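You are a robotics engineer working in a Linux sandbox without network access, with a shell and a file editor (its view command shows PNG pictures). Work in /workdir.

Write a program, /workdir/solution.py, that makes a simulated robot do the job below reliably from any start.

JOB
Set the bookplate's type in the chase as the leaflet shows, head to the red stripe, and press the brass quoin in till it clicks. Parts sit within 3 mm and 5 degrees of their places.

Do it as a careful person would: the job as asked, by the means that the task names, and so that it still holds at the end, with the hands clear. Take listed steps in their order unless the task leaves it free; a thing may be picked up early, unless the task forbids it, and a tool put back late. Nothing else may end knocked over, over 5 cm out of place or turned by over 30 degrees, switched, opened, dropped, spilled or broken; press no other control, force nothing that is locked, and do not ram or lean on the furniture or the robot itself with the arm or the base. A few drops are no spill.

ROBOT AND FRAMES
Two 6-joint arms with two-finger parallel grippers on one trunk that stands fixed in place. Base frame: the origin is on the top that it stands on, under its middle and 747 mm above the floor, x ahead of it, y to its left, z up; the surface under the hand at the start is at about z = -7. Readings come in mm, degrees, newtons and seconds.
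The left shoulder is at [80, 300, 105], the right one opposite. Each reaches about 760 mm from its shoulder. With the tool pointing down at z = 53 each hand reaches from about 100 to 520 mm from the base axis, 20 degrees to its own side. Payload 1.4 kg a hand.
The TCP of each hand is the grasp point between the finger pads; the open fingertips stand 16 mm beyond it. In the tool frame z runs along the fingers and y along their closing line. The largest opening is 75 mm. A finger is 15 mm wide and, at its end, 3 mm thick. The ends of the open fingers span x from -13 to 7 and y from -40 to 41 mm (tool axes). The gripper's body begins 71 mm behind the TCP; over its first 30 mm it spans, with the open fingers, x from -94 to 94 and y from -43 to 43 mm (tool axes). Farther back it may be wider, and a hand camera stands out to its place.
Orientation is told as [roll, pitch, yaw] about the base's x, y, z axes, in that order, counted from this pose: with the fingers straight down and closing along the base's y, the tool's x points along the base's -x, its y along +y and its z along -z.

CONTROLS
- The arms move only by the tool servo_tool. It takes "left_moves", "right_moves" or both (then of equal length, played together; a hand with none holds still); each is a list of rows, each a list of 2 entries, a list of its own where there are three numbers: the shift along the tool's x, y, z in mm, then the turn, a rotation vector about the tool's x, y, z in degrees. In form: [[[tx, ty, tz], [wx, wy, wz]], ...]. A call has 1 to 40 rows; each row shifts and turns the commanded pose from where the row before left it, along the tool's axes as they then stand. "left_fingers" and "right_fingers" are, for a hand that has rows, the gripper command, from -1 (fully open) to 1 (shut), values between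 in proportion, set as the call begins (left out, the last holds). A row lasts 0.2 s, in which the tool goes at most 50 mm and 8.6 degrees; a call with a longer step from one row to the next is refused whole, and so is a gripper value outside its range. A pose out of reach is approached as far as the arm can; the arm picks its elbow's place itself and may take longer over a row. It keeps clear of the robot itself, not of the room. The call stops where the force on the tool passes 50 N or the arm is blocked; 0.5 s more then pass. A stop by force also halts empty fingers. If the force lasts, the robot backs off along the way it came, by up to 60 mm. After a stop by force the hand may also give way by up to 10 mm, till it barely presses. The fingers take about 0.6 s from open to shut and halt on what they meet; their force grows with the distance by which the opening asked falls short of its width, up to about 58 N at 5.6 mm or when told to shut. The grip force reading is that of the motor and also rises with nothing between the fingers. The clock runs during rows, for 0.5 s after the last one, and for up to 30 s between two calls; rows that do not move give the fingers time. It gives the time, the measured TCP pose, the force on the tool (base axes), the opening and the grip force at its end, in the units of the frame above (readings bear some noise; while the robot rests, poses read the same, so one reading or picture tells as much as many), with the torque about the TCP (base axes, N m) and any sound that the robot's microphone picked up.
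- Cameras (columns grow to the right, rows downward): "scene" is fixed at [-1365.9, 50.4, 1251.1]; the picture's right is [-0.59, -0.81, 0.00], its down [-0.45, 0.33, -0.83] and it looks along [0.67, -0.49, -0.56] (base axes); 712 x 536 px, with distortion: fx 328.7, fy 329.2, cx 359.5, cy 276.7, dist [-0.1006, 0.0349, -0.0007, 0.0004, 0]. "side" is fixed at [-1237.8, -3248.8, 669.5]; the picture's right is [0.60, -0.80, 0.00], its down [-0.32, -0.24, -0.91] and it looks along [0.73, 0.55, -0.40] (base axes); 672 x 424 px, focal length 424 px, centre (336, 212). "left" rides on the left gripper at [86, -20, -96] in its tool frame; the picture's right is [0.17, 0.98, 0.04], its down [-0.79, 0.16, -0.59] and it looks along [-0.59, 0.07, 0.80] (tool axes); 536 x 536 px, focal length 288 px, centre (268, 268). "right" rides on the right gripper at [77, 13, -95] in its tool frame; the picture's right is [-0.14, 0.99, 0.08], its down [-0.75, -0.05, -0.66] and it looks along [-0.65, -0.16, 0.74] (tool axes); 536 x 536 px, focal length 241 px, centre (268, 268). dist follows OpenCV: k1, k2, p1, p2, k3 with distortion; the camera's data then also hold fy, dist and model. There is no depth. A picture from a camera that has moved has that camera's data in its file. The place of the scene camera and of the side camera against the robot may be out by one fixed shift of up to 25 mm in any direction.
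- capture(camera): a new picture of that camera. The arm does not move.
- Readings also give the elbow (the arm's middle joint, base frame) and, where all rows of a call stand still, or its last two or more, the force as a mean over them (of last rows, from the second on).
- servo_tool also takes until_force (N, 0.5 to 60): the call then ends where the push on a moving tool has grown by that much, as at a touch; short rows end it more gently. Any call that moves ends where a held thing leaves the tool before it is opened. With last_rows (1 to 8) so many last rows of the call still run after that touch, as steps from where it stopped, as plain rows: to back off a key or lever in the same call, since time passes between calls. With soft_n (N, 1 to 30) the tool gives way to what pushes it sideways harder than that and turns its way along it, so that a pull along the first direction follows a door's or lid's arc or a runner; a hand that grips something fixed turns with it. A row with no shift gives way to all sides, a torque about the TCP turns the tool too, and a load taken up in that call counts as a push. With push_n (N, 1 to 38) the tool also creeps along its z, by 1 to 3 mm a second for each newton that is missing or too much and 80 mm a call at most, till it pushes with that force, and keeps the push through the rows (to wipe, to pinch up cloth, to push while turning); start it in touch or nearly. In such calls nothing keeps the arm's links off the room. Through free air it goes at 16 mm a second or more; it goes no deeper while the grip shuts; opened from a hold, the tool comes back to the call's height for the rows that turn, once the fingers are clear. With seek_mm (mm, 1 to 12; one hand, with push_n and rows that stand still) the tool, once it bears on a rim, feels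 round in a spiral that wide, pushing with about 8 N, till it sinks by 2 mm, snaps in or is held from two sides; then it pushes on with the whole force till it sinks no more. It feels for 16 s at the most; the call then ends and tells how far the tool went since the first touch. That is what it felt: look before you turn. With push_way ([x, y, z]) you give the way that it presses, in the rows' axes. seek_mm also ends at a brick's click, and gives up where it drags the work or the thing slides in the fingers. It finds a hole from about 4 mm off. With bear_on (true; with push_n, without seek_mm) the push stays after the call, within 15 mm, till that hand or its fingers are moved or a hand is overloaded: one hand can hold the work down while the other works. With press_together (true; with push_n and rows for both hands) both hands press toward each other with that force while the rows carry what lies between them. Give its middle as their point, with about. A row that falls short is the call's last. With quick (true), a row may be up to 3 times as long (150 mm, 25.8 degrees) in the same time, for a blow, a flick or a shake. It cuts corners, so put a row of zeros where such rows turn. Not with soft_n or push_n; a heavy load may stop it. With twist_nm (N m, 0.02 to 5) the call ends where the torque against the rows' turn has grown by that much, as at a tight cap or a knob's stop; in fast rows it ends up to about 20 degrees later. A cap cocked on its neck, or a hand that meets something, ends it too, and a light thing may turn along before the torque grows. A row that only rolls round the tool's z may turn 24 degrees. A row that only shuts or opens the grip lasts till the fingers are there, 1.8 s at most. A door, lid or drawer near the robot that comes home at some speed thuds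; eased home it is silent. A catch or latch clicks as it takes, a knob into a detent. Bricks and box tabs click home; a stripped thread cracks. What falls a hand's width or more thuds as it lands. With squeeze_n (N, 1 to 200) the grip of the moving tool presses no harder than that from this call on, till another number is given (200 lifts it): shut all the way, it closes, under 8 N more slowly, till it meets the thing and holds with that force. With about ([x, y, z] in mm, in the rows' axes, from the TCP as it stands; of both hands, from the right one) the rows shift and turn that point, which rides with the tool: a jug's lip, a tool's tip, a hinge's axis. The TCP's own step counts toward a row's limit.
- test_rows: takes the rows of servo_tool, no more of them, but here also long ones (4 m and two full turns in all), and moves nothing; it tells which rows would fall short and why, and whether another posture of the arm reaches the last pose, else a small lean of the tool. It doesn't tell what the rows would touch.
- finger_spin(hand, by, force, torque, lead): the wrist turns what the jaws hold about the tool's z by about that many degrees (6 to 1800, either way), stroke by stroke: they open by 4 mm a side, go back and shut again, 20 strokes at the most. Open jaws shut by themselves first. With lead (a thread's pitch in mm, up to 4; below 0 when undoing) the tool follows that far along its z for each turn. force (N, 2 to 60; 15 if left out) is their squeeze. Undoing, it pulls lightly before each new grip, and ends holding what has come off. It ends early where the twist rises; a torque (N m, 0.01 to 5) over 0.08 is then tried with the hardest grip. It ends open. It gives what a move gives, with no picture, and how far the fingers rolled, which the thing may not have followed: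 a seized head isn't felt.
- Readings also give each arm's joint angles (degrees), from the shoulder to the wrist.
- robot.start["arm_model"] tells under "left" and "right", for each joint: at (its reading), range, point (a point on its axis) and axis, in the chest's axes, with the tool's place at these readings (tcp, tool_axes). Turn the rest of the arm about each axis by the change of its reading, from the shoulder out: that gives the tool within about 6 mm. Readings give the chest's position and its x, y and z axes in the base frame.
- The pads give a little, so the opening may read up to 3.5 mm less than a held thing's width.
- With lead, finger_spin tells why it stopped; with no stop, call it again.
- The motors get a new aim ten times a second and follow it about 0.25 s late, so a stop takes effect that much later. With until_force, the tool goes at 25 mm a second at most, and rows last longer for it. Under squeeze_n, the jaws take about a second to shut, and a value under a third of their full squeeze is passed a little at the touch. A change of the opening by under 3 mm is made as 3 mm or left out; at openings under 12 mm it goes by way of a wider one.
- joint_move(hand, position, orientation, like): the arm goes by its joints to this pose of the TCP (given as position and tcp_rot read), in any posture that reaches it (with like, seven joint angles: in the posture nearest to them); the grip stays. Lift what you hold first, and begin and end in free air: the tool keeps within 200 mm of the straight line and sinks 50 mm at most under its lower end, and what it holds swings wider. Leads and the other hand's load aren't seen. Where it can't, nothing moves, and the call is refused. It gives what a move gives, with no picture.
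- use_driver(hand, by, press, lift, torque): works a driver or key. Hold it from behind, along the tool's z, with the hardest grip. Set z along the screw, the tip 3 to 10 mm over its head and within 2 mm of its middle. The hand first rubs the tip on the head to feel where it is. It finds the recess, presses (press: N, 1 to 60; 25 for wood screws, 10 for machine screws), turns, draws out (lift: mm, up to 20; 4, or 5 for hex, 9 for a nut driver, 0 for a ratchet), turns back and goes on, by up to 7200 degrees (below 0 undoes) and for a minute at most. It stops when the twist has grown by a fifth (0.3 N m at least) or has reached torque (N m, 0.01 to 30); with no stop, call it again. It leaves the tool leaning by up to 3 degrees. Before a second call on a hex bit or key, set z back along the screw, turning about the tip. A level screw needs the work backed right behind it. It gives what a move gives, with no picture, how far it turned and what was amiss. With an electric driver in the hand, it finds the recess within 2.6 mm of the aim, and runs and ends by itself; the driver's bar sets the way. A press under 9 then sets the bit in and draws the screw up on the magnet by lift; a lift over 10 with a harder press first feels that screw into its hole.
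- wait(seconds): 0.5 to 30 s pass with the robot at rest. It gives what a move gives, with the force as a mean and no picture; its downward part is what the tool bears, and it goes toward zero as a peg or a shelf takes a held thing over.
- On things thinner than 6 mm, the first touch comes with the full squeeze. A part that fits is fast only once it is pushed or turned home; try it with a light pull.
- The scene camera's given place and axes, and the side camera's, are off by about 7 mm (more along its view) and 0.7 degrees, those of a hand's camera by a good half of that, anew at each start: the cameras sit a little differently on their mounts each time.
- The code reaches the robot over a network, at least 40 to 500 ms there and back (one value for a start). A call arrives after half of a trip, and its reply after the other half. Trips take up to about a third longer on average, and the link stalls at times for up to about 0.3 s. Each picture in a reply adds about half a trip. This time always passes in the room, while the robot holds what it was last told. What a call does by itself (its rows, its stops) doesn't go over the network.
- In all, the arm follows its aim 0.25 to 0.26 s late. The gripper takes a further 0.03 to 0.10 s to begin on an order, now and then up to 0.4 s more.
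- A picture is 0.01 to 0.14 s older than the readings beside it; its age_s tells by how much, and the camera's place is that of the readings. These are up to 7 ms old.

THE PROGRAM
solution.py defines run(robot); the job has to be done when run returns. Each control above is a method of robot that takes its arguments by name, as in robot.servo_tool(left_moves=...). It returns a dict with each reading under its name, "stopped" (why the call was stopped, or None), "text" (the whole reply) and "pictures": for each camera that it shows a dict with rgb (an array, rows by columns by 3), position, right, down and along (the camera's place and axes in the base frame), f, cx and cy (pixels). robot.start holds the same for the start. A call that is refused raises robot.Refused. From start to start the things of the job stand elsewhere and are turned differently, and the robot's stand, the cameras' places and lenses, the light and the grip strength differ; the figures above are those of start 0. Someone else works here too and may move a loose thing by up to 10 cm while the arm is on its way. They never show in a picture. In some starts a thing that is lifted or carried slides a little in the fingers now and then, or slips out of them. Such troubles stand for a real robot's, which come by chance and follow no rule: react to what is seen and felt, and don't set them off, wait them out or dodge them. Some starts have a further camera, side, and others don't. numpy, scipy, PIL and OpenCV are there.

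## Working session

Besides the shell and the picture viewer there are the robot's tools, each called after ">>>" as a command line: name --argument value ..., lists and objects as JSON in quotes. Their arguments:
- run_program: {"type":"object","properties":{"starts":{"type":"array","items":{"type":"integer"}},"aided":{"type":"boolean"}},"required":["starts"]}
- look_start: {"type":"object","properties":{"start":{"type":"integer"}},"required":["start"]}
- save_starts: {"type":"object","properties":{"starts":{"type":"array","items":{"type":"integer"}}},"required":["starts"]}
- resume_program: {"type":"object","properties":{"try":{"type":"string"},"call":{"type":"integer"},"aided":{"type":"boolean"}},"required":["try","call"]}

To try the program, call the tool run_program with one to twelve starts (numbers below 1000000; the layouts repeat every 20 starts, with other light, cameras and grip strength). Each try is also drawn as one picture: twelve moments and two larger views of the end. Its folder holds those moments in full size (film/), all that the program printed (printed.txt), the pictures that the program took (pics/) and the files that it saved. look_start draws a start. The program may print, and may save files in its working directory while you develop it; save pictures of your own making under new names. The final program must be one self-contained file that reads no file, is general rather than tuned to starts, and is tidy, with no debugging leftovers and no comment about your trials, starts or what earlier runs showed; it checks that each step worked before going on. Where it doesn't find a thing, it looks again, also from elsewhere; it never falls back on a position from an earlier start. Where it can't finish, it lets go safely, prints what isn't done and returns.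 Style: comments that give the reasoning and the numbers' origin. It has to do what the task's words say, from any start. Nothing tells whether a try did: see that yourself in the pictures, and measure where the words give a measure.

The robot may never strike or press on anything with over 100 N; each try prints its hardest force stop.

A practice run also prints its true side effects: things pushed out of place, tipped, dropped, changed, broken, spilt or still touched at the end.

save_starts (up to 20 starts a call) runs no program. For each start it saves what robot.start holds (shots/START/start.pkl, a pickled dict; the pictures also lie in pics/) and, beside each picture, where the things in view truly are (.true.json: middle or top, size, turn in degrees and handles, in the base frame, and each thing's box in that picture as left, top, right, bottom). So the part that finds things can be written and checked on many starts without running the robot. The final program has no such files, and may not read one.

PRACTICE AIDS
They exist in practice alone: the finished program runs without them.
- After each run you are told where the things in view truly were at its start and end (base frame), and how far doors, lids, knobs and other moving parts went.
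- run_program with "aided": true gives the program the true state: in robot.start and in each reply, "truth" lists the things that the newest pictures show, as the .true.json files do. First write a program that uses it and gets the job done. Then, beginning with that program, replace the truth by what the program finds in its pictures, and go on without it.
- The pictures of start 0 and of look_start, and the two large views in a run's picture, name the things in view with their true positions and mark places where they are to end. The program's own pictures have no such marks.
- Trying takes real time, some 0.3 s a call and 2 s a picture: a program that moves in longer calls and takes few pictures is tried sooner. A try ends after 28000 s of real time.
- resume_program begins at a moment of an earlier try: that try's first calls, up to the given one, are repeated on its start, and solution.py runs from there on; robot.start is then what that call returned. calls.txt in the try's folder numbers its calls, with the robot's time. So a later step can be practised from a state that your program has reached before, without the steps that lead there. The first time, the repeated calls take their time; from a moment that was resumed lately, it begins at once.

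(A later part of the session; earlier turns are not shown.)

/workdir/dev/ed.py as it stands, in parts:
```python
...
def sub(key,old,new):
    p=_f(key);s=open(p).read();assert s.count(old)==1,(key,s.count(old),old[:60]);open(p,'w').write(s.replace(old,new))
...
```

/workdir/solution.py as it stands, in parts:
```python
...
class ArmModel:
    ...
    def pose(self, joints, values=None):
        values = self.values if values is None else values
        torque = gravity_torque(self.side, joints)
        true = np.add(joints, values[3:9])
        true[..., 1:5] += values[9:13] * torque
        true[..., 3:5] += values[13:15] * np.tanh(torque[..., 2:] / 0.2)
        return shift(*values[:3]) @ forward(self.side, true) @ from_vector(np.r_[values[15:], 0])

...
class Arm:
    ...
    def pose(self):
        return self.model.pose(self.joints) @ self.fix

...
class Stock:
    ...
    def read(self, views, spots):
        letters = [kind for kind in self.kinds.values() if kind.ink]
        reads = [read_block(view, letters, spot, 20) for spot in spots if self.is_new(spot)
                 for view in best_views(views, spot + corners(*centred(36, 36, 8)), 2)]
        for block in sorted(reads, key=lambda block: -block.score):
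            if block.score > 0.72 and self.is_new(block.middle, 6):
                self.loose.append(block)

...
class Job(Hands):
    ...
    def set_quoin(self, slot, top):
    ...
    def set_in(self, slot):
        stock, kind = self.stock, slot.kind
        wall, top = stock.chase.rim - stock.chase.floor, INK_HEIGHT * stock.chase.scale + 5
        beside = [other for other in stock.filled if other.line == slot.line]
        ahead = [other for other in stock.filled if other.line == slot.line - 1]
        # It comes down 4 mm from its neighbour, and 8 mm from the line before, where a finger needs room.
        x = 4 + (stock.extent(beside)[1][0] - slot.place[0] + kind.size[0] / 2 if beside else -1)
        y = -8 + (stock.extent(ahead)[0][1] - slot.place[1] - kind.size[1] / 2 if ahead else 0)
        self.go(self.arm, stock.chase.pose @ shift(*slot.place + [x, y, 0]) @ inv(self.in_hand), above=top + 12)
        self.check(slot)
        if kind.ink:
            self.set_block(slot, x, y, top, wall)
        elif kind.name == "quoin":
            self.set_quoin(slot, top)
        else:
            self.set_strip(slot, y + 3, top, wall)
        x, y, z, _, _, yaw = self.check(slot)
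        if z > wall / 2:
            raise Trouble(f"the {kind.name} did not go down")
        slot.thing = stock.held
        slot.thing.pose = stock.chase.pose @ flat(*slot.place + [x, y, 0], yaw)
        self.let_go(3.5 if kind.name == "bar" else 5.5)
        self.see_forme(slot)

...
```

```bash
cd /workdir/dev && cat src/80_room.py src/85_plan.py; cat dbg.py ed.py o.sh build.py
```

```text
# ======================================================================================
# Where there is room. The leaflet, bottles and books are not modelled: the air counts as
# free over every line of sight that reached the mat's ruling, and as doubtful elsewhere.
# ======================================================================================

ROOM = np.array([[-200.0, -720.0], [860.0, 800.0]])


def cells_of(points, table, step):
    """Index into a 2-D or 3-D table over the room."""
    index = ((points[..., :table.ndim] - np.r_[ROOM[0], 0][:table.ndim]) / step + 0.5).astype(int)
    return tuple(np.moveaxis(np.clip(index, 0, np.array(table.shape) - 1), -1, 0))


class Room:
    STEP, TALLEST = 10.0, 290.0  # the tallest thing is the leaflet

    def __init__(self, grid):
        self.grid = grid
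        self.spots = level_grid(ROOM, self.STEP, 0.0)
        self.ceiling = np.full(self.spots.shape[:2], self.TALLEST)  # nothing here stands higher than this
        self.doubt = None

    def carve(self, view):
        """Take in a view. A stretch of ruling counts if another one meets it at a crossing."""
        ruling = np.zeros(view.rgb.shape[:2], np.uint8)
        cv2.polylines(ruling, list(np.int32(view.pieces.round())), False, 1, 3)
        crossings = np.array(list(itertools.product(range(-20, 21), repeat=2)))
        arms = np.array([[1, 0], [0, 1], [-1, 0], [0, -1]])[:, None] * np.linspace(0.1, 0.5, 5)[:, None]
        ground = (crossings[:, None, None] + arms) * GRID_PITCH @ self.grid[:3, :2].T + self.grid[:3, 3]
        seen = sample(ruling, view.project(ground).reshape(-1, 5, 2)).reshape(-1, 4, 5) * view.shows(ground)
        seen = seen.sum(2) >= 4
        ground = ground[seen & (np.roll(seen, 1, 1) | np.roll(seen, -1, 1))]
        for height in np.arange(0, 0.7 * view.eye[2], 4.0):
            cells = cells_of(ground + (view.eye - ground) * height / view.eye[2], self.ceiling, self.STEP)
            self.ceiling[cells] = np.minimum(self.ceiling[cells], height)

    def settle(self, stock):
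        """Work out the doubt, 0 to 1, for each cell of air, with a soft rim of about 20 mm."""
        self.ceiling[stock.chase.covers(self.spots, 8)] = 0
        for thing in stock.lying:
            self.ceiling[thing.distance_to(self.spots) < 14] = 0
        # What is as low as the parts, or narrower than a bottle, is only their shadow.
        ceiling = ndimage.grey_opening(self.ceiling, (3, 3))
        patches = ndimage.label(ceiling <= 55)[0]
        self.open_mat = patches == np.bincount(patches[patches > 0]).argmax()
        # Beyond the mat there is no ruling to go by, and most of that bench is empty.
        on_grid = carry(inv(self.grid), self.spots)[..., :2]
        on_mat = ((on_grid >= on_grid[self.open_mat].min(0)) & (on_grid <= on_grid[self.open_mat].max(0))).all(2)
        weight = np.where(on_mat, 1.0, 0.25) * (patches == 0)
        for lump in stock.lumps:  # often only one flank of it was seen
            near = norm(self.spots - lump) < 35
            weight[near], ceiling[near] = 1.0, np.maximum(ceiling[near], 45)
        doubt = weight[..., None] * (np.arange(0, 400, self.STEP) < ceiling[..., None])
        self.doubt = ndimage.gaussian_filter(np.float32(doubt), 1.2)


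# ======================================================================================
# Choosing grips and ways
# ======================================================================================

HOVER = 50.0  # a carried part's underside is this high: over the filled chase, which is 37 at most
PAD = np.array([0.0, 0.0, TIP])  # midway between the fingers' ends


# One hand takes a part (tool pose in the part's axes, width) and brings it to a stop on the mat, or to the chase (None).
Step = collections.namedtuple("Step", "arm hold width stop")


def about_pad(lean):
    return shift(*PAD) @ lean @ shift(*-PAD)


def far_edge(z):
    """Tool x of the fingers' sloping edge, as found by touch. Their other edge is straight, at 7.5."""
    return -6.5 - 0.63 * (TIP - z)


def hand_points(opening):
    """Points on the hand's skin: those of the fingers, and those of body, camera and wrist motor."""
    slices = ((16, 2.8), (10, 3.8), (3, 5), (-5, 6.4), (-15, 8.7), (-32, 16))
    finger = [(x, y, z) for z, back in slices for x in np.linspace(far_edge(z), 7.5, 4) for y in (0, back)]
    hip = list(itertools.product((-58, -25, 8), [25], [-54]))
    bulk = [*on_finger(hip, 1, opening), *on_finger(hip, -1, opening), (-80, 0, -62),
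            *itertools.product((-94, -60, -25, 9), (-46, 0, 46), (-70, -100)),
            *itertools.product((50, 78, 106), (-40, 0, 40), (-84, -125)),
            *itertools.product((-76, -12), (-28, 28), (-140, -190))]
    return np.r_[on_finger(finger, 1, opening), on_finger(finger, -1, opening)], np.array(bulk, float)


class Grip:
    """A way to hold a part: the tool's pose in the part's axes, and the width between the fingers."""

    def __init__(self, point, beyond, axis, flip, tilt, width, for_setting=False):
        across = [turn(2, 90), turn(2, 0), turn(0, 90)][axis]
        self.pose = shift(*point) @ across @ TOOL_DOWN @ turn(2, flip) @ turn(1, tilt) @ shift(*[0, 0, beyond] - PAD)
        self.width, self.for_setting = width, for_setting


@functools.cache
def grips_for(kind):
    """In the chase a part is held by its head and foot faces, high up, where the fingers need
    least room beside it. Only to be shifted or turned on the mat, it is held round its middle."""
    low, high = kind.handle
    depth = {"reglet": 9.0, "bar": 7.5, "L": 8.0, "quoin": high[2] - low[2] - 2}.get(kind.name, 11.0)
    outline = [(x, 0, z) for z in np.arange(-4, TIP + 1) for x in (far_edge(z), 7.5)]
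    grips = []
    for flip, tilt in itertools.product((0, 180), (-8, 0, 8) if kind.name == "quoin" else range(-24, 25, 8)):
        corner = 0 if kind.ink else 7.5 * abs(np.sin(np.radians(tilt)))
        grip = Grip([0, 0, high[2] - depth + corner], 0, 1, flip, tilt, high[1] - low[1], for_setting=True)
        if kind.ink:  # lines are set from left to right, so the fingers must not stand out to the left
            points = carry(grip.pose, outline)
            grip.pose = shift(max(0, low[0] + 1 - points[points[:, 2] < high[2] + 1, 0].min())) @ grip.pose
        grips.append(grip)
    for axis, flip, tilt in itertools.product(range(3), (0, 180), np.arange(-180, 180, 7.5)):
        low, high = kind.bounds if axis == 2 else kind.handle
        by_tab = kind.name == "quoin" and axis < 2
        if high[axis] - low[axis] < 60 and not (by_tab and abs(tilt) > 55):
            grips.append(Grip((low + high) / 2 + [0, 0, by_tab], 1 if by_tab else 4, axis, flip, tilt, high[axis] - low[axis]))
    return grips


class Planner:
    """Prices hand poses among the things as they now lie. A price of 1 is about one more grip."""

    STEP = 2.0
    SPARE = 16.0  # the fingers come down this much wider than the part

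    def __init__(self, arms, room, stock, shunned, but=None):
        self.arms, self.room, self.shunned = arms, room, shunned
        solids = [(thing.corners, 3) for thing in stock.lying if thing is not but]
        solids += [(carry(stock.chase.pose, corners(*box)), 3) for box in stock.chase.shape.boxes]
        solids += [([[*spot[:2], 37]], 20) for spot in stock.lumps]
        # The robot's own mast with its foot, and each arm's plate and column, as the pictures show them.
        solids += [([[0, 0, 30]], 62), ([[0, 0, 900]], 48)]
        for arm in arms:
            foot = (foot_of(arm.side) + arm.model.values[:3]) * [1, 1, 0]
            solids += [(foot + corners(*centred(86, 216, 22)), 3), ([foot + [0, 0, 150]], 60)]
        self.heights = {}
        for arm, other in zip(arms, arms[::-1]):
            parked = carry(other.model.pose(other.mirrored(PARKED)), hand_points(FULL_OPENING)[1])
            self.heights[arm] = self.height_map(solids + [(np.r_[parked, [foot_of(other.side)]], 50)])

    def height_map(self, solids):
        table = np.zeros(level_grid(ROOM, self.STEP, 0).shape[:2], np.float32)
        for points, margin in sorted(solids, key=lambda solid: np.max(solid[0], axis=0)[2]):
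            points = np.array(points, float)
            hull = cv2.convexHull(np.int32((points[:, 1::-1] - ROOM[0, ::-1]) / self.STEP * 16))
            cv2.fillConvexPoly(table, hull, points[:, 2].max(), shift=4)
            cv2.polylines(table, [hull], True, points[:, 2].max(), round(2 * margin / self.STEP) - 1, shift=4)
        return table

    def skin(self, arm, poses, joints, opening):
        """For each pose, the hand's least height over what is known, and the doubt that it and the forearm are in."""
        fingers, bulk = hand_points(opening)
        points = np.r_[fingers, bulk] @ poses[:, :3, :3].transpose(0, 2, 1) + poses[:, None, :3, 3]
        gaps = points[..., 2] - self.heights[arm][cells_of(points, self.heights[arm], self.STEP)]
        _, elbow, pitch, _, _ = (frame[:, None, :3, 3] for frame in link_poses(arm.side, joints))
        forearm = pitch + (elbow - pitch) * np.linspace(-0.12, 0.5, 6)[:, None] - [0, 0, 35]
        swept = np.concatenate([points[:, len(fingers):], points[:, 1:len(fingers):8], forearm], 1)
        doubt = self.room.doubt[cells_of(swept, self.room.doubt, Room.STEP)].sum(1)
        return gaps[:, :len(fingers)].min(1), gaps[:, len(fingers):].min(1), doubt

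    def price(self, arm, poses, opening, in_chase=False):
        """The price of working at each of these poses, coming from above; infinite where it cannot be done."""
        shape, poses = poses.shape[:-2], poses.reshape(-1, 4, 4)
        prices = np.full(len(poses), np.inf)
        index = np.nonzero((poses[:, 2, 2] < -0.55) & (abs(poses[:, 2, 1]) < 0.3))[0]
        joints = arm.model.posture(poses[index])
        room = np.minimum(joint_room(joints), joint_room(inverse(arm.side, shift(z=HOVER) @ forward(arm.side, joints))))
        index, joints, room = index[room > 4], joints[room > 4], room[room > 4]
        finger_gap, bulk_gap, doubt = self.skin(arm, poses[index], joints, opening)
        lean = np.degrees(np.arccos(np.minimum(-poses[index, 2, 2], 1)))
        price = 0.5 * doubt + (lean / (30 if in_chase else 50)) ** 2 + (5 / room) ** 2 + np.exp(-np.maximum(bulk_gap, 0) / 8)
        for pose in self.shunned:  # within about 25 mm and 25 degrees of what went wrong before
            price += 1.5 * np.exp(-(((poses[index] - pose) / [0.6, 0.6, 0.6, 25]) ** 2).sum((1, 2)))
        prices[index] = np.where((in_chase | (finger_gap > 2)) & (bulk_gap > 4), price, np.inf)
        return prices.reshape(shape)

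    def grip_prices(self, poses, grips, lean=np.eye(4), in_chase=False):
        """Prices by pose of the part, arm and grip. The tool is turned by `lean` about the fingers' ends."""
        widths = np.array([grip.width for grip in grips])
        tools = np.array(poses)[:, None] @ np.array([grip.pose @ about_pad(lean) for grip in grips])
        prices = np.zeros((len(poses), len(self.arms), len(grips)))
        for (i, arm), width in itertools.product(enumerate(self.arms), set(widths)):
            prices[:, i, widths == width] = self.price(arm, tools[:, widths == width], width + self.SPARE, in_chase)
        return prices

    def stops(self, kind, rests):
        """Poses for a part on the open mat, at places well apart that have room for it and the fingers."""
        heights = np.maximum(*self.heights.values())
        free = self.room.open_mat & (heights[cells_of(self.room.spots, heights, self.STEP)] == 0)
        space, spots = ndimage.distance_transform_edt(free) * Room.STEP, []
        while space.max() > max(kind.size[0] / 2 + 12, 38) and len(spots) < 16:
            spots.append(self.room.spots[np.unravel_index(space.argmax(), space.shape)])
            space[norm(self.room.spots - spots[-1]) < 85] = 0
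        return np.array([flat(*spot, yaw) @ rest for rest in rests for spot in spots for yaw in range(0, 360, 30)])

    def next_step(self, thing, goal, by_mat):
        """The first step of the cheapest way to get a part to its goal pose, directly or by way of the mat."""
        kind, grips = thing.kind, grips_for(thing.kind)
        # A far part can be taken with the tool rolled a little; it then rights itself between the fingers.
        ways = list(itertools.product([thing.pose, thing.pose @ turn(2, 180)][:1 + kind.either_way], (0, -12, 12)))
        takes = np.array([self.grip_prices([pose], grips, turn(0, roll))[0] + 2 * bool(roll) for pose, roll in ways])
        ends = self.grip_prices([goal], grips, in_chase=True) + [0 if grip.for_setting else np.inf for grip in grips]
        poses = [goal]
        if by_mat or (takes.min(0) + ends).min() > 1.2:
            # It may be better to put it down on the way, turned or stood up, and to take it anew.
            rests = [np.eye(4)]
            if kind.ink and thing.pose[2, 2] < 0.9:
                rests += [turn(axis, angle) for axis in (0, 1) for angle in (90, -90)]
            elif thing.pose[2, 2] < 0.9:
                rests += [turn(0, 90)]
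            stops = self.stops(kind, [kind.seated(way) for way in rests])
            retakes = puts = self.grip_prices(stops, grips)
            if not upright:  # let go within 15 degrees of standing, it settles by itself
                puts = np.min([puts] + [self.grip_prices(stops, grips, turn(1, lean)) + 0.5 for lean in (-15, 15)], axis=0)
            onward = ends.min(0)
            for _ in range(3):
                via = puts + 1 + (retakes + onward).min((1, 2), keepdims=True)
                onward = np.minimum(ends.min(0), via.min(0))
            poses, ends = [goal, *stops], np.r_[ends + (np.inf if by_mat else 0), via]
        totals = takes.min(0) + ends
        if totals.min() == np.inf:
            raise Trouble(f"no way was found to take the {kind.name}")
        p, a, g = np.unravel_index(totals.argmin(), totals.shape)
        say('plan', kind.name, self.arms[a].side, totals.min(), 'take', takes[:, a, g].min(), poses[p][:2, 3] if p else 'goal')  #D
        thing.pose, roll = ways[takes[:, a, g].argmin()]
        return Step(self.arms[a], grips[g].pose @ about_pad(turn(0, roll)), grips[g].width, poses[p] if p else None)

    def route(self, arm, goal, opening):
        """Postures from here to a goal posture, at an even height, round what is in the way."""
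        def leg(a, b):
            joints = np.linspace(a, b, 2 + int(max(abs(b - a) / [6, 6, 6, 10, 10, 12])))
            poses = forward(arm.side, joints)
            poses[:, 2, 3] = np.maximum(poses[:, 2, 3], np.linspace(*poses[[0, -1], 2, 3], len(poses)))
            return inverse(arm.side, poses)[1:]

        def price(joints):
            finger_gap, bulk_gap, doubt = self.skin(arm, arm.model.pose(joints), joints, opening)
            faults = (finger_gap < 8) | (bulk_gap < 8) | (joint_room(joints) < -0.5)
            return (0.05 + doubt + 30 * faults).sum()

        start = inverse(arm.side, arm.aim)
        ends = np.array([start, (start + goal) / 2, goal])
        height = np.clip(forward(arm.side, ends)[::2, 2, 3].max(), 0, 110)
        ways = [[start, goal]]
        for reach in (240, 340):
            level = inverse(arm.side, shift(*foot_of(arm.side)[:2] + [reach, 0], height) @ TOOL_DOWN)[1:5]
            stops = [np.r_[swing, level, spin] for swing in (*ends[:, 0], ends[1, 0] / 2) for spin in ends[:, 5]]
            ways += [[start, stop, goal] for stop in stops] + [[start, stops[0], stops[8], goal]]
        return min((np.concatenate([leg(a, b) for a, b in itertools.pairwise(way)]) for way in ways), key=price)


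import pickle,time,traceback
np.set_printoptions(precision=2,suppress=True,linewidth=200)
_OUT=open('out.txt','w');_T=[0.];_N=[0];_PICS=[]
def say(*a): print('%3d %5.0f'%(_N[0],_T[0]),*[np.round(x,2) if isinstance(x,(float,np.floating)) else x for x in a],file=_OUT,flush=True)
class Spy:
    def __init__(s,r): s.r=r;s.start=r.start;s.Refused=r.Refused;s.last=r.start
    def __getattr__(s,n):
        def f(**k):
            _N[0]+=1;o=getattr(s.r,n)(**k);_T[0]=o.get('time',_T[0])
            if n!='capture': s.last=o
            if o.get('truth'): s.truth=o['truth']
            return o
        return f
def overlay(view,items,name):
    z=2;im=cv2.resize(view.rgb[...,::-1],None,fx=z,fy=z,interpolation=cv2.INTER_CUBIC)
    for k,(sh,pose) in enumerate(items):
        P=visible_pieces(view,sh,pose,[it for j,it in enumerate(items) if j!=k])
        for a,b in zip(view.project(carry(pose,P[:,0]-.4*P[:,1])),view.project(carry(pose,P[:,0]+.4*P[:,1]))):
            cv2.line(im,tuple(np.int32(((a+.5)*z-.5)*16)),tuple(np.int32(((b+.5)*z-.5)*16)),(0,255,0),1,cv2.LINE_AA,4)
    cv2.imwrite('v%03d%s.jpg'%(_N[0],name),im[::-1,::-1],[1,88])
_LAST=[None];_KF=open('looks.pkl','wb')
def keep(job,view,arm):
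    K=job.stock;items=[('chase',K.chase.pose)]+[(t.kind.name,t.pose) for t in K.lying]
    pickle.dump(dict(n=_N[0],side=arm.side,pose=view.pose,mount=arm.mount,opening=view.opening,on_grid=view.on_grid,tint=view.tint,f=view.focal,c=view.centre,scale=K.chase.scale,items=items,lumps=list(K.lumps),values=arm.model.values,grid=arm.grid,joints=view.joints,
        held=(K.held.kind.name,K.held.pose) if K.held else None,png=cv2.imencode('.png',view.rgb)[1]),_KF);_KF.flush()
import glob
def _f(key): return glob.glob(f'/workdir/dev/src/{key}*')[0]
def sub(key,old,new):
    p=_f(key);s=open(p).read();assert s.count(old)==1,(key,s.count(old),old[:60]);open(p,'w').write(s.replace(old,new))
def span(key,a,b,new):
    p=_f(key);s=open(p).read();assert s.count(a)==1,(key,s.count(a),a);i=s.index(a);j=s.index(b,i+1) if b else len(s);open(p,'w').write(s[:i]+new+s[j:])
#!/bin/bash
# o.sh start [pattern]
d=$(ls -d /workdir/runs/*_start$1 | tail -1)
grep -E "${2:-.}" $d/out.txt | sed 's/  */ /g; s/\[ /[/g; s/ \]/]/g; s/-0\. /0 /g; s/\([0-9]\)\. /\1 /g' | cut -c1-220
import glob,sys
s=''.join(open(f).read() for f in sorted(glob.glob('/workdir/dev/src/*.py'))).rstrip()+'\n'
if len(sys.argv)==1: s=''.join(l for l in s.splitlines(True) if not l.rstrip().endswith('#D'))
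for f in sys.argv[1:]: s+='\n\n'+open('/workdir/dev/'+f).read()
open('/workdir/solution.py','w').write(s);compile(s,'s','exec');print(len(s.splitlines()),'lines')
```

```bash
cd /workdir/dev && python3 - <<'E'
from ed import *
sub('90','self.set_quoin(slot, top)\n','self.set_quoin(slot, top, wall)\n')
sub('85','if not upright:  # let go','if thing.pose[2, 2] < 0.9:  # let go')
E
python3 -m pyflakes --version; python3 -m pylint --version; cat > lint.py <<'E'
import ast,builtins,symtable,sys
src=open('/workdir/solution.py').read()
top=symtable.symtable(src,'s','exec')
G={s.get_name() for s in top.get_symbols() if s.is_assigned() or s.is_imported() or s.is_namespace()}|set(dir(builtins))
used=set()
def walk(t):
    for s in t.get_symbols():
        if s.is_global() and s.is_referenced():
            used.add(s.get_name())
            if s.get_name() not in G: print('undefined',s.get_name(),'in',t.get_name())
        if t.get_type()=='function' and s.is_local() and not s.is_referenced() and not s.get_name().startswith(('_','.')) and s.get_name()!='self' and not any(s.get_name() in [x.get_name() for x in c.get_symbols()] for c in t.get_children()): print('unused',s.get_name(),'in',t.get_name())
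    for c in t.get_children(): walk(c)
walk(top)
for s in top.get_symbols():
    if not s.is_referenced() and s.get_name() not in used and s.get_name()!='run': print('unused global',s.get_name())
tree=ast.parse(src)
defs={}
for n in ast.walk(tree):
    if isinstance(n,ast.FunctionDef): defs.setdefault(n.name,[]).append(n)
attrs={n.attr for n in ast.walk(tree) if isinstance(n,ast.Attribute) and isinstance(n.ctx,ast.Load)}
names={n.id for n in ast.walk(tree) if isinstance(n,ast.Name)}
for k in defs:
    if k not in attrs|names and not k.startswith('__') and k!='run': print('unused def',k)
for n in ast.walk(tree):
    if isinstance(n,ast.Attribute) and isinstance(n.ctx,ast.Store) and n.attr not in attrs: print('unused attr',n.attr)
    if isinstance(n,ast.Call):
        name=n.func.attr if isinstance(n.func,ast.Attribute) else getattr(n.func,'id',None)
        if name in defs and not any(isinstance(a,ast.Starred) for a in n.args) and not any(k.arg is None for k in n.keywords):
            ok=False
            for d in defs[name]:
                a=[x.arg for x in d.args.args if x.arg!='self'];nd=len(d.args.defaults)
                given=set(a[:len(n.args)])|{k.arg for k in n.keywords}
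                ok|=(len(n.args)<=len(a) or bool(d.args.vararg)) and set(a[:len(a)-nd])<=given and (given<=set(a) or bool(d.args.kwarg))
            if not ok: print('args?',name,n.lineno)
for i,l in enumerate(src.splitlines()):
    if len(l)>125 and '#D' not in l and len(sys.argv)>1: print('long',i+1,len(l))
E
python3 build.py dbg.py && python3 lint.py
```

```text
2098 lines
unused slope in search_grid
unused middle in fit_edges
unused normal in fit_edges
unused others in search_edges
unused own in calibrate
unused middle in half_turns
unused point in lambda
unused match in best_way
unused views in find_plain
unused floor in find_plain
unused others in find_plain
unused allowed in find_plain
unused count in find_plain
unused y in __init__
unused line in __init__
unused but in screens
unused views in read
unused but in __init__
unused lean in grip_prices
unused level in route
unused robot in __init__
unused spot in look_round
unused planner in look_round
unused first in see_forme
unused planner in push_home
unused k in overlay
unused global time
unused global _PICS
unused global overlay
unused global _LAST
unused def overlay
unused def on_plane
args? eye 34
args? norm 58
args? eye 684
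args? eye 750
args? eye 994
args? eye 1583
args? shape 24
args? eye 385
args? eye 690
unused attr wall
unused attr shoulder
args? eye 1123
args? line 2092
args? eye 1287
args? eye 1612
unused attr truth
args? eye 476
args? eye 945
python3.13: No module named pyflakes
python3.13: No module named pylint
```

```bash
cd /workdir/dev && python3 build.py dbg.py && grep -n "set_quoin(slot\|let go within" src/*.py; ls ../runs | tail -5
```

```text
2098 lines
src/85_plan.py:159:            if thing.pose[2, 2] < 0.9:  # let go within 15 degrees of standing, it settles by itself
src/90_job.py:310:            self.set_quoin(slot, top, wall)
015_start112
016_start103
016_start112
017_start103
017_start112
```

>>> run_program --starts '[103,107]'

```text
start 103: the program ran to its end; ended at 987 s after 506 calls; force stops 0; side effects: none; picture: runs/018_start103/film.png
truly, at the start (base frame, mm): type chase middle [197.0, 12.0, 3.0], turned -92.0 degrees; star block middle [328.0, 270.0, 3.0], turned -92.0 degrees; letter e block middle [365.0, 200.0, 3.0], turned 38.0 degrees; letter x block middle [277.0, -394.0, 3.0], turned -109.0 degrees; star block middle [443.0, 15.0, 3.0], turned 93.0 degrees; letter l block middle [481.0, 117.0, 3.0], turned 159.0 degrees; letter i block middle [439.0, -114.0, 3.0], turned -57.0 degrees; letter b block middle [227.0, 154.0, 3.0], turned -175.0 degrees; letter r block middle [316.0, -219.0, 3.0], turned 66.0 degrees; letter i block middle [228.0, -276.0, 3.0], turned 98.0 degrees; wooden reglet middle [380.0, -416.0, 1.0], turned -144.0 degrees; metal furniture bar middle [389.0, -94.0, 1.0], turned 71.0 degrees; spring quoin middle [233.0, -167.0, -1.0], turned -175.0 degrees; letter f block middle [313.0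, 168.0, 3.0], turned -121.0 degrees; letter p block middle [419.0, 72.0, 6.0], turned -83.0 degrees; bookplate leaflet middle [604.0, -141.0, 127.0], turned -101.0 degrees
truly, at the end (base frame, mm): type chase middle [197.0, 12.0, 3.0], turned -92.0 degrees; star block middle [240.0, 58.0, 15.0], turned 88.0 degrees; letter e block middle [238.0, -3.0, 15.0], turned -92.0 degrees; letter x block middle [239.0, 24.0, 15.0], turned -92.0 degrees; star block middle [237.0, -36.0, 15.0], turned 88.0 degrees; letter l block middle [191.0, -42.0, 15.0], turned -92.0 degrees; letter i block middle [194.0, 50.0, 15.0], turned 88.0 degrees; letter b block middle [192.0, -2.0, 15.0], turned -92.0 degrees; letter r block middle [193.0, 27.0, 15.0], turned -92.0 degrees; letter i block middle [192.0, -23.0, 15.0], turned 88.0 degrees; letter s block middle [195.0, 69.0, 15.0], turned -92.0 degrees; wooden reglet middle [216.0, 12.0, 13.0], turned -92.0 degrees; metal furniture bar middle [166.0, 14.0, 13.0], turned 88.0 degrees; spring quoin middle [147.0, 14.0, 21.0], turned -92.0 degrees; letter f block middle [313.0, 168.0, 3.0], turned -121.0 degrees; linen cloth middle [242.0, -552.0, 12.0], its own corners [[215.0, -539.0, -9.0], [133.0, -608.0, 7.0], [346.0, -614.0, -9.0], [280.0, -493.0, -9.0]], 25% lying open

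start 107: the program ran to its end; ended at 687 s after 380 calls; force stops 0; side effects: none; picture: runs/018_start107/film.png
truly, at the start (base frame, mm): type chase middle [358.0, -100.0, 6.0], turned -85.0 degrees; letter x block middle [370.0, 161.0, 6.0], turned -10.0 degrees; star block middle [175.0, 87.0, 6.0], turned 19.0 degrees; letter r block middle [474.0, -409.0, 6.0], turned -75.0 degrees; letter s block middle [345.0, 88.0, 6.0], turned 19.0 degrees; wooden reglet middle [206.0, -207.0, 4.0], turned 171.0 degrees; metal furniture bar middle [398.0, -259.0, 4.0], turned -18.0 degrees; spring quoin middle [578.0, -349.0, 2.0], turned 82.0 degrees; letter p block middle [420.0, 104.0, 5.0], turned -32.0 degrees; linen cloth middle [404.0, -552.0, 15.0], its own corners [[374.0, -547.0, -5.0], [316.0, -637.0, 10.0], [521.0, -580.0, -5.0], [422.0, -485.0, -5.0]], 25% lying open; marble bookend middle [625.0, -549.0, 62.0], turned 171.0 degrees; bookplate leaflet middle [615.0, -7.0, 122.0], turned -88.0 degrees; sample book leaflet middle [480.0, 280.0, -233.0], turned -110.0 degrees; wall shelf leaflet middle [583.0, -302.0, -233.0], turned -113.0 degrees
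truly, at the end (base frame, mm): type chase middle [359.0, -100.0, 6.0], turned -85.0 degrees; star block middle [393.0, -52.0, 16.0], turned 95.0 degrees; letter e block middle [398.0, -110.0, 16.0], turned -85.0 degrees; letter x block middle [396.0, -84.0, 16.0], turned -85.0 degrees; star block middle [401.0, -140.0, 16.0], turned 95.0 degrees; letter l block middle [359.0, -151.0, 16.0], turned -85.0 degrees; letter i block middle [357.0, -133.0, 16.0], turned 95.0 degrees; letter b block middle [356.0, -113.0, 16.0], turned -85.0 degrees; letter r block middle [353.0, -87.0, 16.0], turned -85.0 degrees; letter i block middle [351.0, -65.0, 16.0], turned -85.0 degrees; letter s block middle [350.0, -48.0, 16.0], turned -85.0 degrees; wooden reglet middle [376.0, -98.0, 15.0], turned 95.0 degrees; metal furniture bar middle [329.0, -102.0, 15.0], turned 95.0 degrees; letter f block middle [265.0, 180.0, 12.0], turned -137.0 degrees; letter p block middle [420.0, 104.0, 5.0], turned -32.0 degrees; bookplate leaflet middle [615.0, -7.0, 122.0], turned -88.0 degrees
Not done: no way was found to take the quoin
```

```bash
cd /workdir/dev; ./o.sh 103 'stock|Trouble|short|strang|gone|Error|plan|press'; echo; ./o.sh 107 'stock|Trouble|short|strang|gone|Error|plan|press'
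```

```text
 34 72 stock 1.05 quoin:0.81~ missing [] lumps 10
 34 72 plan star left 0.31 take 0.22 goal
 55 134 plan X right 1.31 take 0.14 [300 -140.]
 72 169 plan X right 0.12 take 0.03 goal
 92 201 plan E left 0.11 take 0.04 goal
116 246 plan star left 1.12 take 1.0 goal
137 281 plan reglet right 1.36 take 0.93 goal
184 361 plan S left 0.39 take 0.35 goal
206 404 plan I right 0.32 take 0.22 goal
209 413 Trouble the I is not where it was ['advance', 'bring_on', 'see_loose']
216 434 gone []
216 434 stock 1.05 quoin:0.81~ missing [] lumps 10
216 434 plan I right 0.33 take 0.23 goal
238 477 plan R right 1.26 take 0.03 [340 10.]
255 513 plan R left 0.13 take 0.09 goal
278 557 plan B right 0.9 take 0.6 goal
299 600 plan I right 0.08 take 0.03 goal
320 636 plan L left 1.33 take 0.14 [360 240.]
337 672 plan L left 0.16 take 0.06 goal
357 710 plan bar right 0.14 take 0.08 goal
366 730 short 6.17 0.17 [37.48 30.87 76.4 68.29 -1.64 33.33] [37.48 30.67 78.07 66.83 -1.63 33.39] ['stopped in row 5 (right hand): the held thing left the tool; the commanded pose is now the measured one']
366 730 Trouble the right arm fell short: stopped in row 5 (right hand): the held thing left the tool; the commanded pose is now the measured one ['advance', 'bring_on', 'take', 'move', 'follow']
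373 747 gone []
373 747 stock 1.05 quoin:0.81~ missing [] lumps 11
373 747 plan bar left 1.03 take 0.36 goal
437 854 plan quoin right 3.94 take 0.03 [357.97 -180.]
455 892 plan quoin right 2.88 take 0.65 [250 -170.]
470 923 plan quoin right 0.12 take 0.04 goal
493 961 press 5 [-1.4, -2.5, 2.9] False
495 964 press 10 [-1.2, 7.5, 18.8] True

 34 66 stock 0.99 quoin:0.81~ missing [] lumps 12
 34 66 plan star right 0.32 take 0.12 goal
 57 126 plan X left 0.94 take 0.12 goal
 79 164 plan E right 0.21 take 0.05 goal
100 202 plan star right 0.31 take 0.2 goal
121 235 plan reglet right 1.05 take 0.41 goal
164 304 plan S left 0.3 take 0.06 goal
187 344 plan I left 1.44 take 0.72 goal
210 380 plan R right 2.2 take 0.61 [200 -160.]
213 392 strangers [array([473.85, -499.6 , 15.])]
213 392 plan R right 1.76 take 1.41 goal
233 423 plan B right 0.79 take 0.11 goal
254 457 plan I right 0.26 take 0.13 goal
274 489 plan L left 1.26 take 0.07 [200 -10.]
290 521 plan L right 0.13 take 0.06 goal
313 561 plan bar right 0.17 take 0.08 goal
359 632 Trouble no way was found to take the quoin ['advance', 'bring_on', 'next_step']
366 650 gone []
366 650 stock 0.99 quoin:0.81~ missing [] lumps 13
366 650 Trouble no way was found to take the quoin ['advance', 'bring_on', 'next_step']
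373 666 gone []
373 666 stock 0.99 quoin:0.81~ missing [] lumps 13
373 666 Trouble no way was found to take the quoin ['advance', 'bring_on', 'next_step']
380 686 gone []
380 686 stock 0.99 quoin:0.81~ missing [] lumps 13
380 686 Trouble no way was found to take the quoin ['advance', 'bring_on', 'next_step']
```

View /workdir/runs/018_start107/film.png

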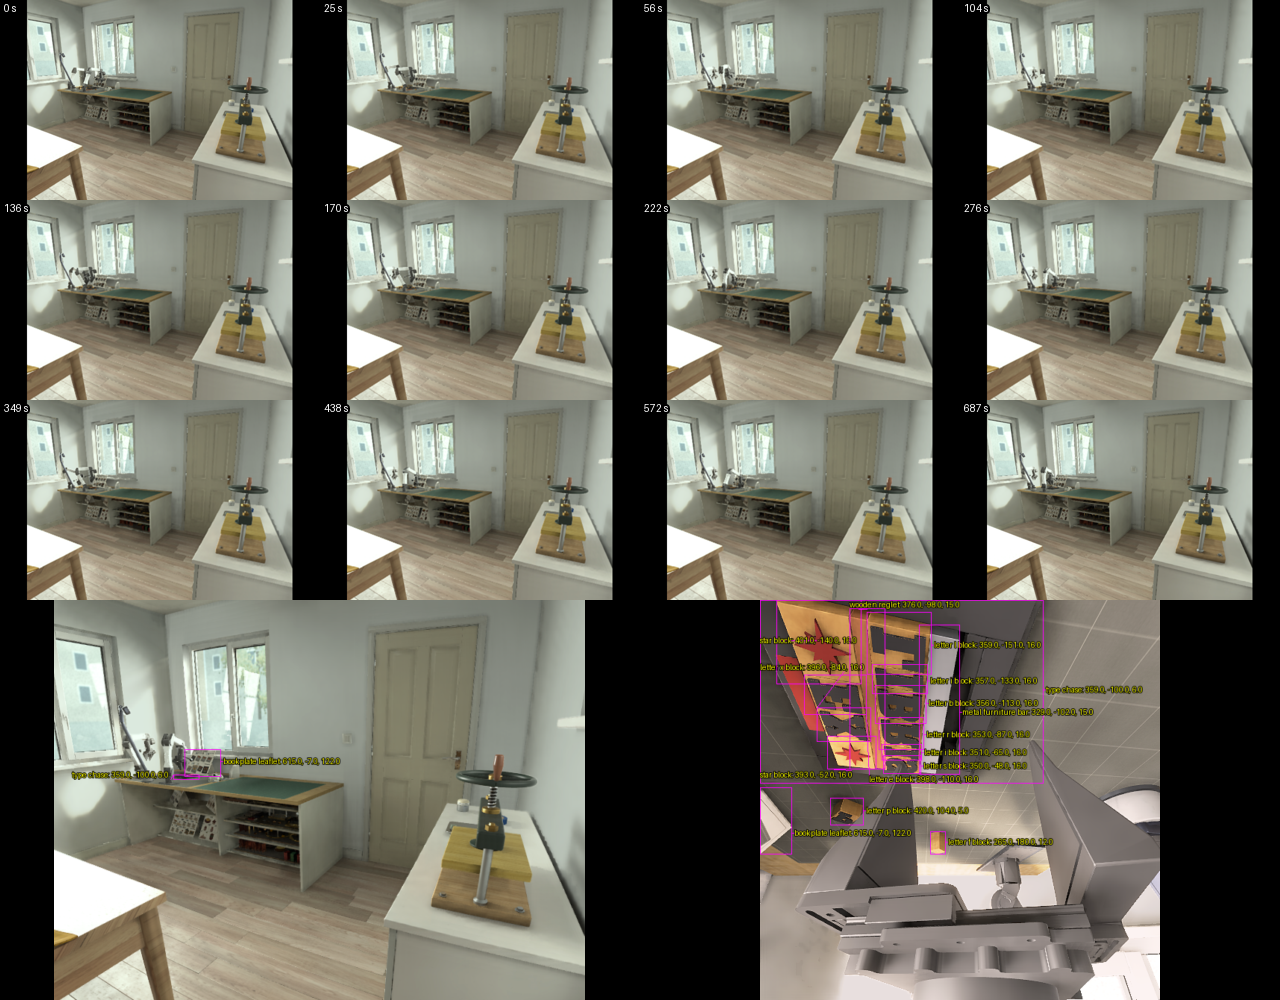

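```bash
cd /workdir/dev && cat lib.py; cat t12.py; ls; ls ../shots | head -50 | tr '\n' ' '; ls ../shots/7/pics
```

```text
import glob as _g, pickle, json, time, sys
for _f in sorted(_g.glob('/workdir/dev/src/*.py')): exec(compile(open(_f).read(),_f,'exec'))
def say(*a): pass
def keep(*a): pass
np.set_printoptions(precision=2,suppress=True,linewidth=170)
def read_pose(r,h):
    a=r[h+'_tcp_rot'];return shift(*r[h+'_position'])@turn(2,a[2])@turn(1,a[1])@turn(0,a[0])@TOOL_DOWN
def draw(view,items,z=2,box=None):
    im=cv2.resize(view.rgb[...,::-1],None,fx=z,fy=z,interpolation=cv2.INTER_CUBIC)
    for k,(sh,pose) in enumerate(items):
        P=visible_pieces(view,sh,pose,[it for j,it in enumerate(items) if j!=k])
        for a,b in zip(view.project(carry(pose,P[:,0]-.5*P[:,1])),view.project(carry(pose,P[:,0]+.5*P[:,1]))):
            cv2.line(im,tuple(np.int32(((a+.5)*z-.5)*16)),tuple(np.int32(((b+.5)*z-.5)*16)),(0,255,0),1,cv2.LINE_AA,4)
    if box is not None:
        c,r=box;c=np.clip(np.int32(c),r,536-r);im=im[(c[1]-r)*z:(c[1]+r)*z,(c[0]-r)*z:(c[0]+r)*z]
    return im[::-1,::-1].copy()
def sheet(ims,cols,name='m',labels=None):
    ims=[i.copy() for i in ims]
    if labels:
        for i,l in zip(ims,labels): cv2.putText(i,str(l),(3,14),0,.45,(0,0,0),3);cv2.putText(i,str(l),(3,14),0,.45,(0,255,255),1)
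    H=max(i.shape[0] for i in ims);W=max(i.shape[1] for i in ims)
    ims=[cv2.copyMakeBorder(i,0,H-i.shape[0],0,W-i.shape[1],0) for i in ims]
    while len(ims)%cols: ims.append(ims[0]*0)
    cv2.imwrite('/workdir/pics/'+name+'.png',np.vstack([np.hstack(ims[i:i+cols]) for i in range(0,len(ims),cols)]))
def truth(s,run='010'):
    T={}
    for e in pickle.load(open(f'/workdir/runs/{run}_start{s}/log.pkl','rb')):
        t=e['truth'];t=t['things'] if isinstance(t,dict) else t
        for x in t or []:
            if x['centre'][2]>-50 and not any(k[0]==x['name'] and norm(np.array(k[1])-x['centre'])<5 for k in T): T[x['name'],tuple(x['centre'])]=x
    return list(T.values())
def mosaic(V,z=20,res=1.5,box=(-50,700,-560,660)):
    X,Y=np.meshgrid(np.arange(box[1],box[0],-res),np.arange(box[3],box[2],-res),indexing='ij');P=np.dstack([X,Y,0*X+z]);best=np.zeros(X.shape);out=np.zeros(X.shape+(3,),np.uint8)
    for v in V:
        w=v.shows(P)*v.eye[2]/norm(P-v.eye)**3;m=w>best;out[m]=sample(v.rgb,v.project(P))[m];best[m]=w[m]
    return out[...,::-1].copy(),lambda p:(int((box[3]-p[1])/res),int((box[1]-p[0])/res))
def draw_truth(im,f,T):
    for t in T:
        if 'size' in t:
            c=carry(flat(*t['centre'],t['yaw']),np.array([[1,1,0],[1,-1,0],[-1,-1,0],[-1,1,0]])*t['size']/2);cv2.polylines(im,[np.array([f(p) for p in c])],True,(0,255,0),1)
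class Fake: pass
def survey(s,run='010'):
    L=pickle.load(open(f'/workdir/runs/{run}_start{s}/log.pkl','rb'));R=Fake();R.start=dict(L[0]['r']);R.start['pictures']={e['h']:e['pic'] for e in (L[0],L[2])}
    arms=[Arm(R,h) for h in SIDE];S=[]
    for a in arms:
        V=[]
        for e in L:
            if e['h']==a.side and e['r'][a.side+'_opening']>70: a.take(e['r']);V.append(a.as_view(e['pic']))
        S.append(V)
    calibrate(arms,S);return arms,S
STARTS=(101,102,103,104,106,110,112,115,116,117)
def bundle(make,P0,inst,spread,its=6,psd=3.):
    "inst: list of dict(views,pose,scale); fits shared params"
    K=list(P0);p=dict(P0);k=len(K);spread=np.maximum(spread,1e-4)
    for it in range(its):
        sh=make(p);H=np.zeros((k,k));G=np.zeros(k);dP=[]
        for n in K:
            q=dict(p);q[n]+=1e-5;dP.append(make(q).pieces[:,0]-sh.pieces[:,0])
        for c in inst:
            f=fit_edges(c['views'],sh.scaled(c['scale']),c['pose'],spread,reach=5 if it<2 else 3);c['pose']=f.pose;c['scale']*=f.size;c['fit']=f
            T=c['pose']@np.diag([c['scale']]*3+[1]);M=np.diag(np.r_[np.zeros(k),1/spread**2]);b=np.zeros(k+7)
            if 's0' in c: M[-1,-1]+=1/.0015**2;b[-1]-=(c['scale']/c['s0']-1)/.0015**2
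            for v in c['views']:
                P=visible_pieces(v,sh,T)
                if not len(P): continue
                idx=[np.argmin(norm((sh.pieces-x).reshape(-1,15))) for x in P]
                m,nr,off,cl=edge_candidates(v,P,T,4);w=cl*np.exp(-.5*(off/(1.8 if it<2 else .7))**2);w/=w.sum(1,keepdims=True)+.25
                r=(w*off).sum(1)/(w.sum(1)+1e-9);w=w.sum(1)/.5**2
                J=np.array([((v.project(carry(T,P[:,0]+d[idx]))-m)*nr).sum(1)*1e5 for d in dP]+[((v.project(carry(T@from_vector(u*1e-5),P[:,0]*(1+u[6]*1e-5)))-m)*nr).sum(1)*1e5 for u in np.eye(7)]).T
                M+=(J.T*w)@J;b+=J.T@(w*r)
            X=M[:k,k:]@inv(M[k:,k:]);H+=M[:k,:k]-X@M[k:,:k];G+=b[:k]-X@b[k:]
        pr=np.full(k,1/psd**2);d=np.linalg.solve(H+np.diag(pr),G-pr*np.array([p[n]-P0[n] for n in K]))
        for n,x in zip(K,d):p[n]+=x
    print({n:round(float(x),2) for n,x in p.items()},np.array([c['fit'].score for c in inst]));return p
def wide(views,sh,pose,r=15,a=3):
    P=[(v,visible_pieces(v,sh,pose)) for v in views];D=np.array(list(itertools.product(np.arange(-r,r+1.),np.arange(-r,r+1.),[0])));best=(-9e9,)
    F=[edge_field(v.rgb,1.,.04) for v in views]
    for y in np.arange(-a,a+1.):
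        T=shift(*pose[:3,3])@turn(2,y)@shift(*-pose[:3,3])@pose;sc=0
        for (v,p),f in zip(P,F):
            if not len(p): continue
            m=carry(T,p[:,0]);t=v.project(carry(T,p[:,0]+p[:,1]))-v.project(m);an=2*np.arctan2(t[:,0],-t[:,1]);sc=sc+(sample(f,v.project(m+D[:,None]))*np.c_[np.cos(an),np.sin(an)]).sum((1,2))
        if np.max(sc)>best[0]: best=(np.max(sc),shift(*D[np.argmax(sc)])@T)
    return best[1]
def looks(s,run=None):
    f=open(sorted(_g.glob(f'/workdir/runs/{run or "*"}_start{s}/looks.pkl'))[-1],'rb');L=[]
    while 1:
        try:L.append(pickle.load(f))
        except Exception: return L
def as_view(e,lines=False):
    v=View.__new__(View);v.rgb=cv2.imdecode(e['png'],1);v.focal=e['f'];v.centre=e['c'];v.size=np.array([536,536]);v.pose=e['pose'];v.tint=e['tint'];v.on_grid=e['on_grid'];v.opening=e['opening']
    v.open_sight=sight_past_hand(v,e['mount'],e['opening'])
    if lines: v.pieces,v.piece_hues=line_pieces(v.rgb)
    return v
@functools.cache
def shapes(scale): return {'chase':Chase(scale=scale).shape,**{n:k.shape for n,k in make_kinds(scale).items()}}
def items_of(e): return [(shapes(e['scale'])[n],p) for n,p in e['items']+([e['held']] if e['held'] else [])]
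from lib import *
import lib
lib.say=print
D=pickle.load(open('surv.pkl','rb'));IM=[];L=[]
for s,(arms,S,T) in D.items():
    if len(sys.argv)>1 and str(s) not in sys.argv: continue
    V=[v for W in S for v in W if v.on_grid];t=time.time();K=Stock(V);print(s,round(time.time()-t),[(t.kind.name,round(t.pose[2,2]),round(min(norm(t.middle[:2]-x['centre'][:2]) for x in T if t.kind.name in x['name']))) for t in K.loose if not t.kind.ink])
    im,f=mosaic(V,15,3.2,(-60,720,-580,660))
    for p in K.lumps: cv2.circle(im,f(p),8,(255,0,255),1)
    IM.append(im);L.append(s)
sheet(IM,3,labels=L)
base0.py
build.py
cal0.py
chase0.py
chases.pkl
close0.py
close4.pkl
close9.pkl
dbg.py
ed.py
exp1.py
exp2.py
exp3.py
fing0.py
fing1.py
fing2.py
fing3.py
fing4.py
glyphs.pkl
grid0.py
grid1.py
lay.py
lib.py
lint.py
mont.py
mos0.py
mounts.pkl
o.sh
out.txt
parts0.py
parts1.py
src
surv.pkl
surv.py
t1.py
t10.py
t11.py
t12.py
t2.py
t3.py
t4.py
t5.py
t6.py
t7.py
t8.py
t9.py
t_kin.py
v.py
w.py
worlds.pkl
0 1 10 1000 1005 11 12 13 14 15 16 17 18 19 2 20 21 22 23 25 26 3 4 40 41 45 5 6 60 7 8 9 000_left.json
000_left.png
000_left.true.json
000_right.json
000_right.png
000_right.true.json
000_scene.json
000_scene.png
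000_scene.true.json
000_side.json
000_side.png
000_side.true.json
```

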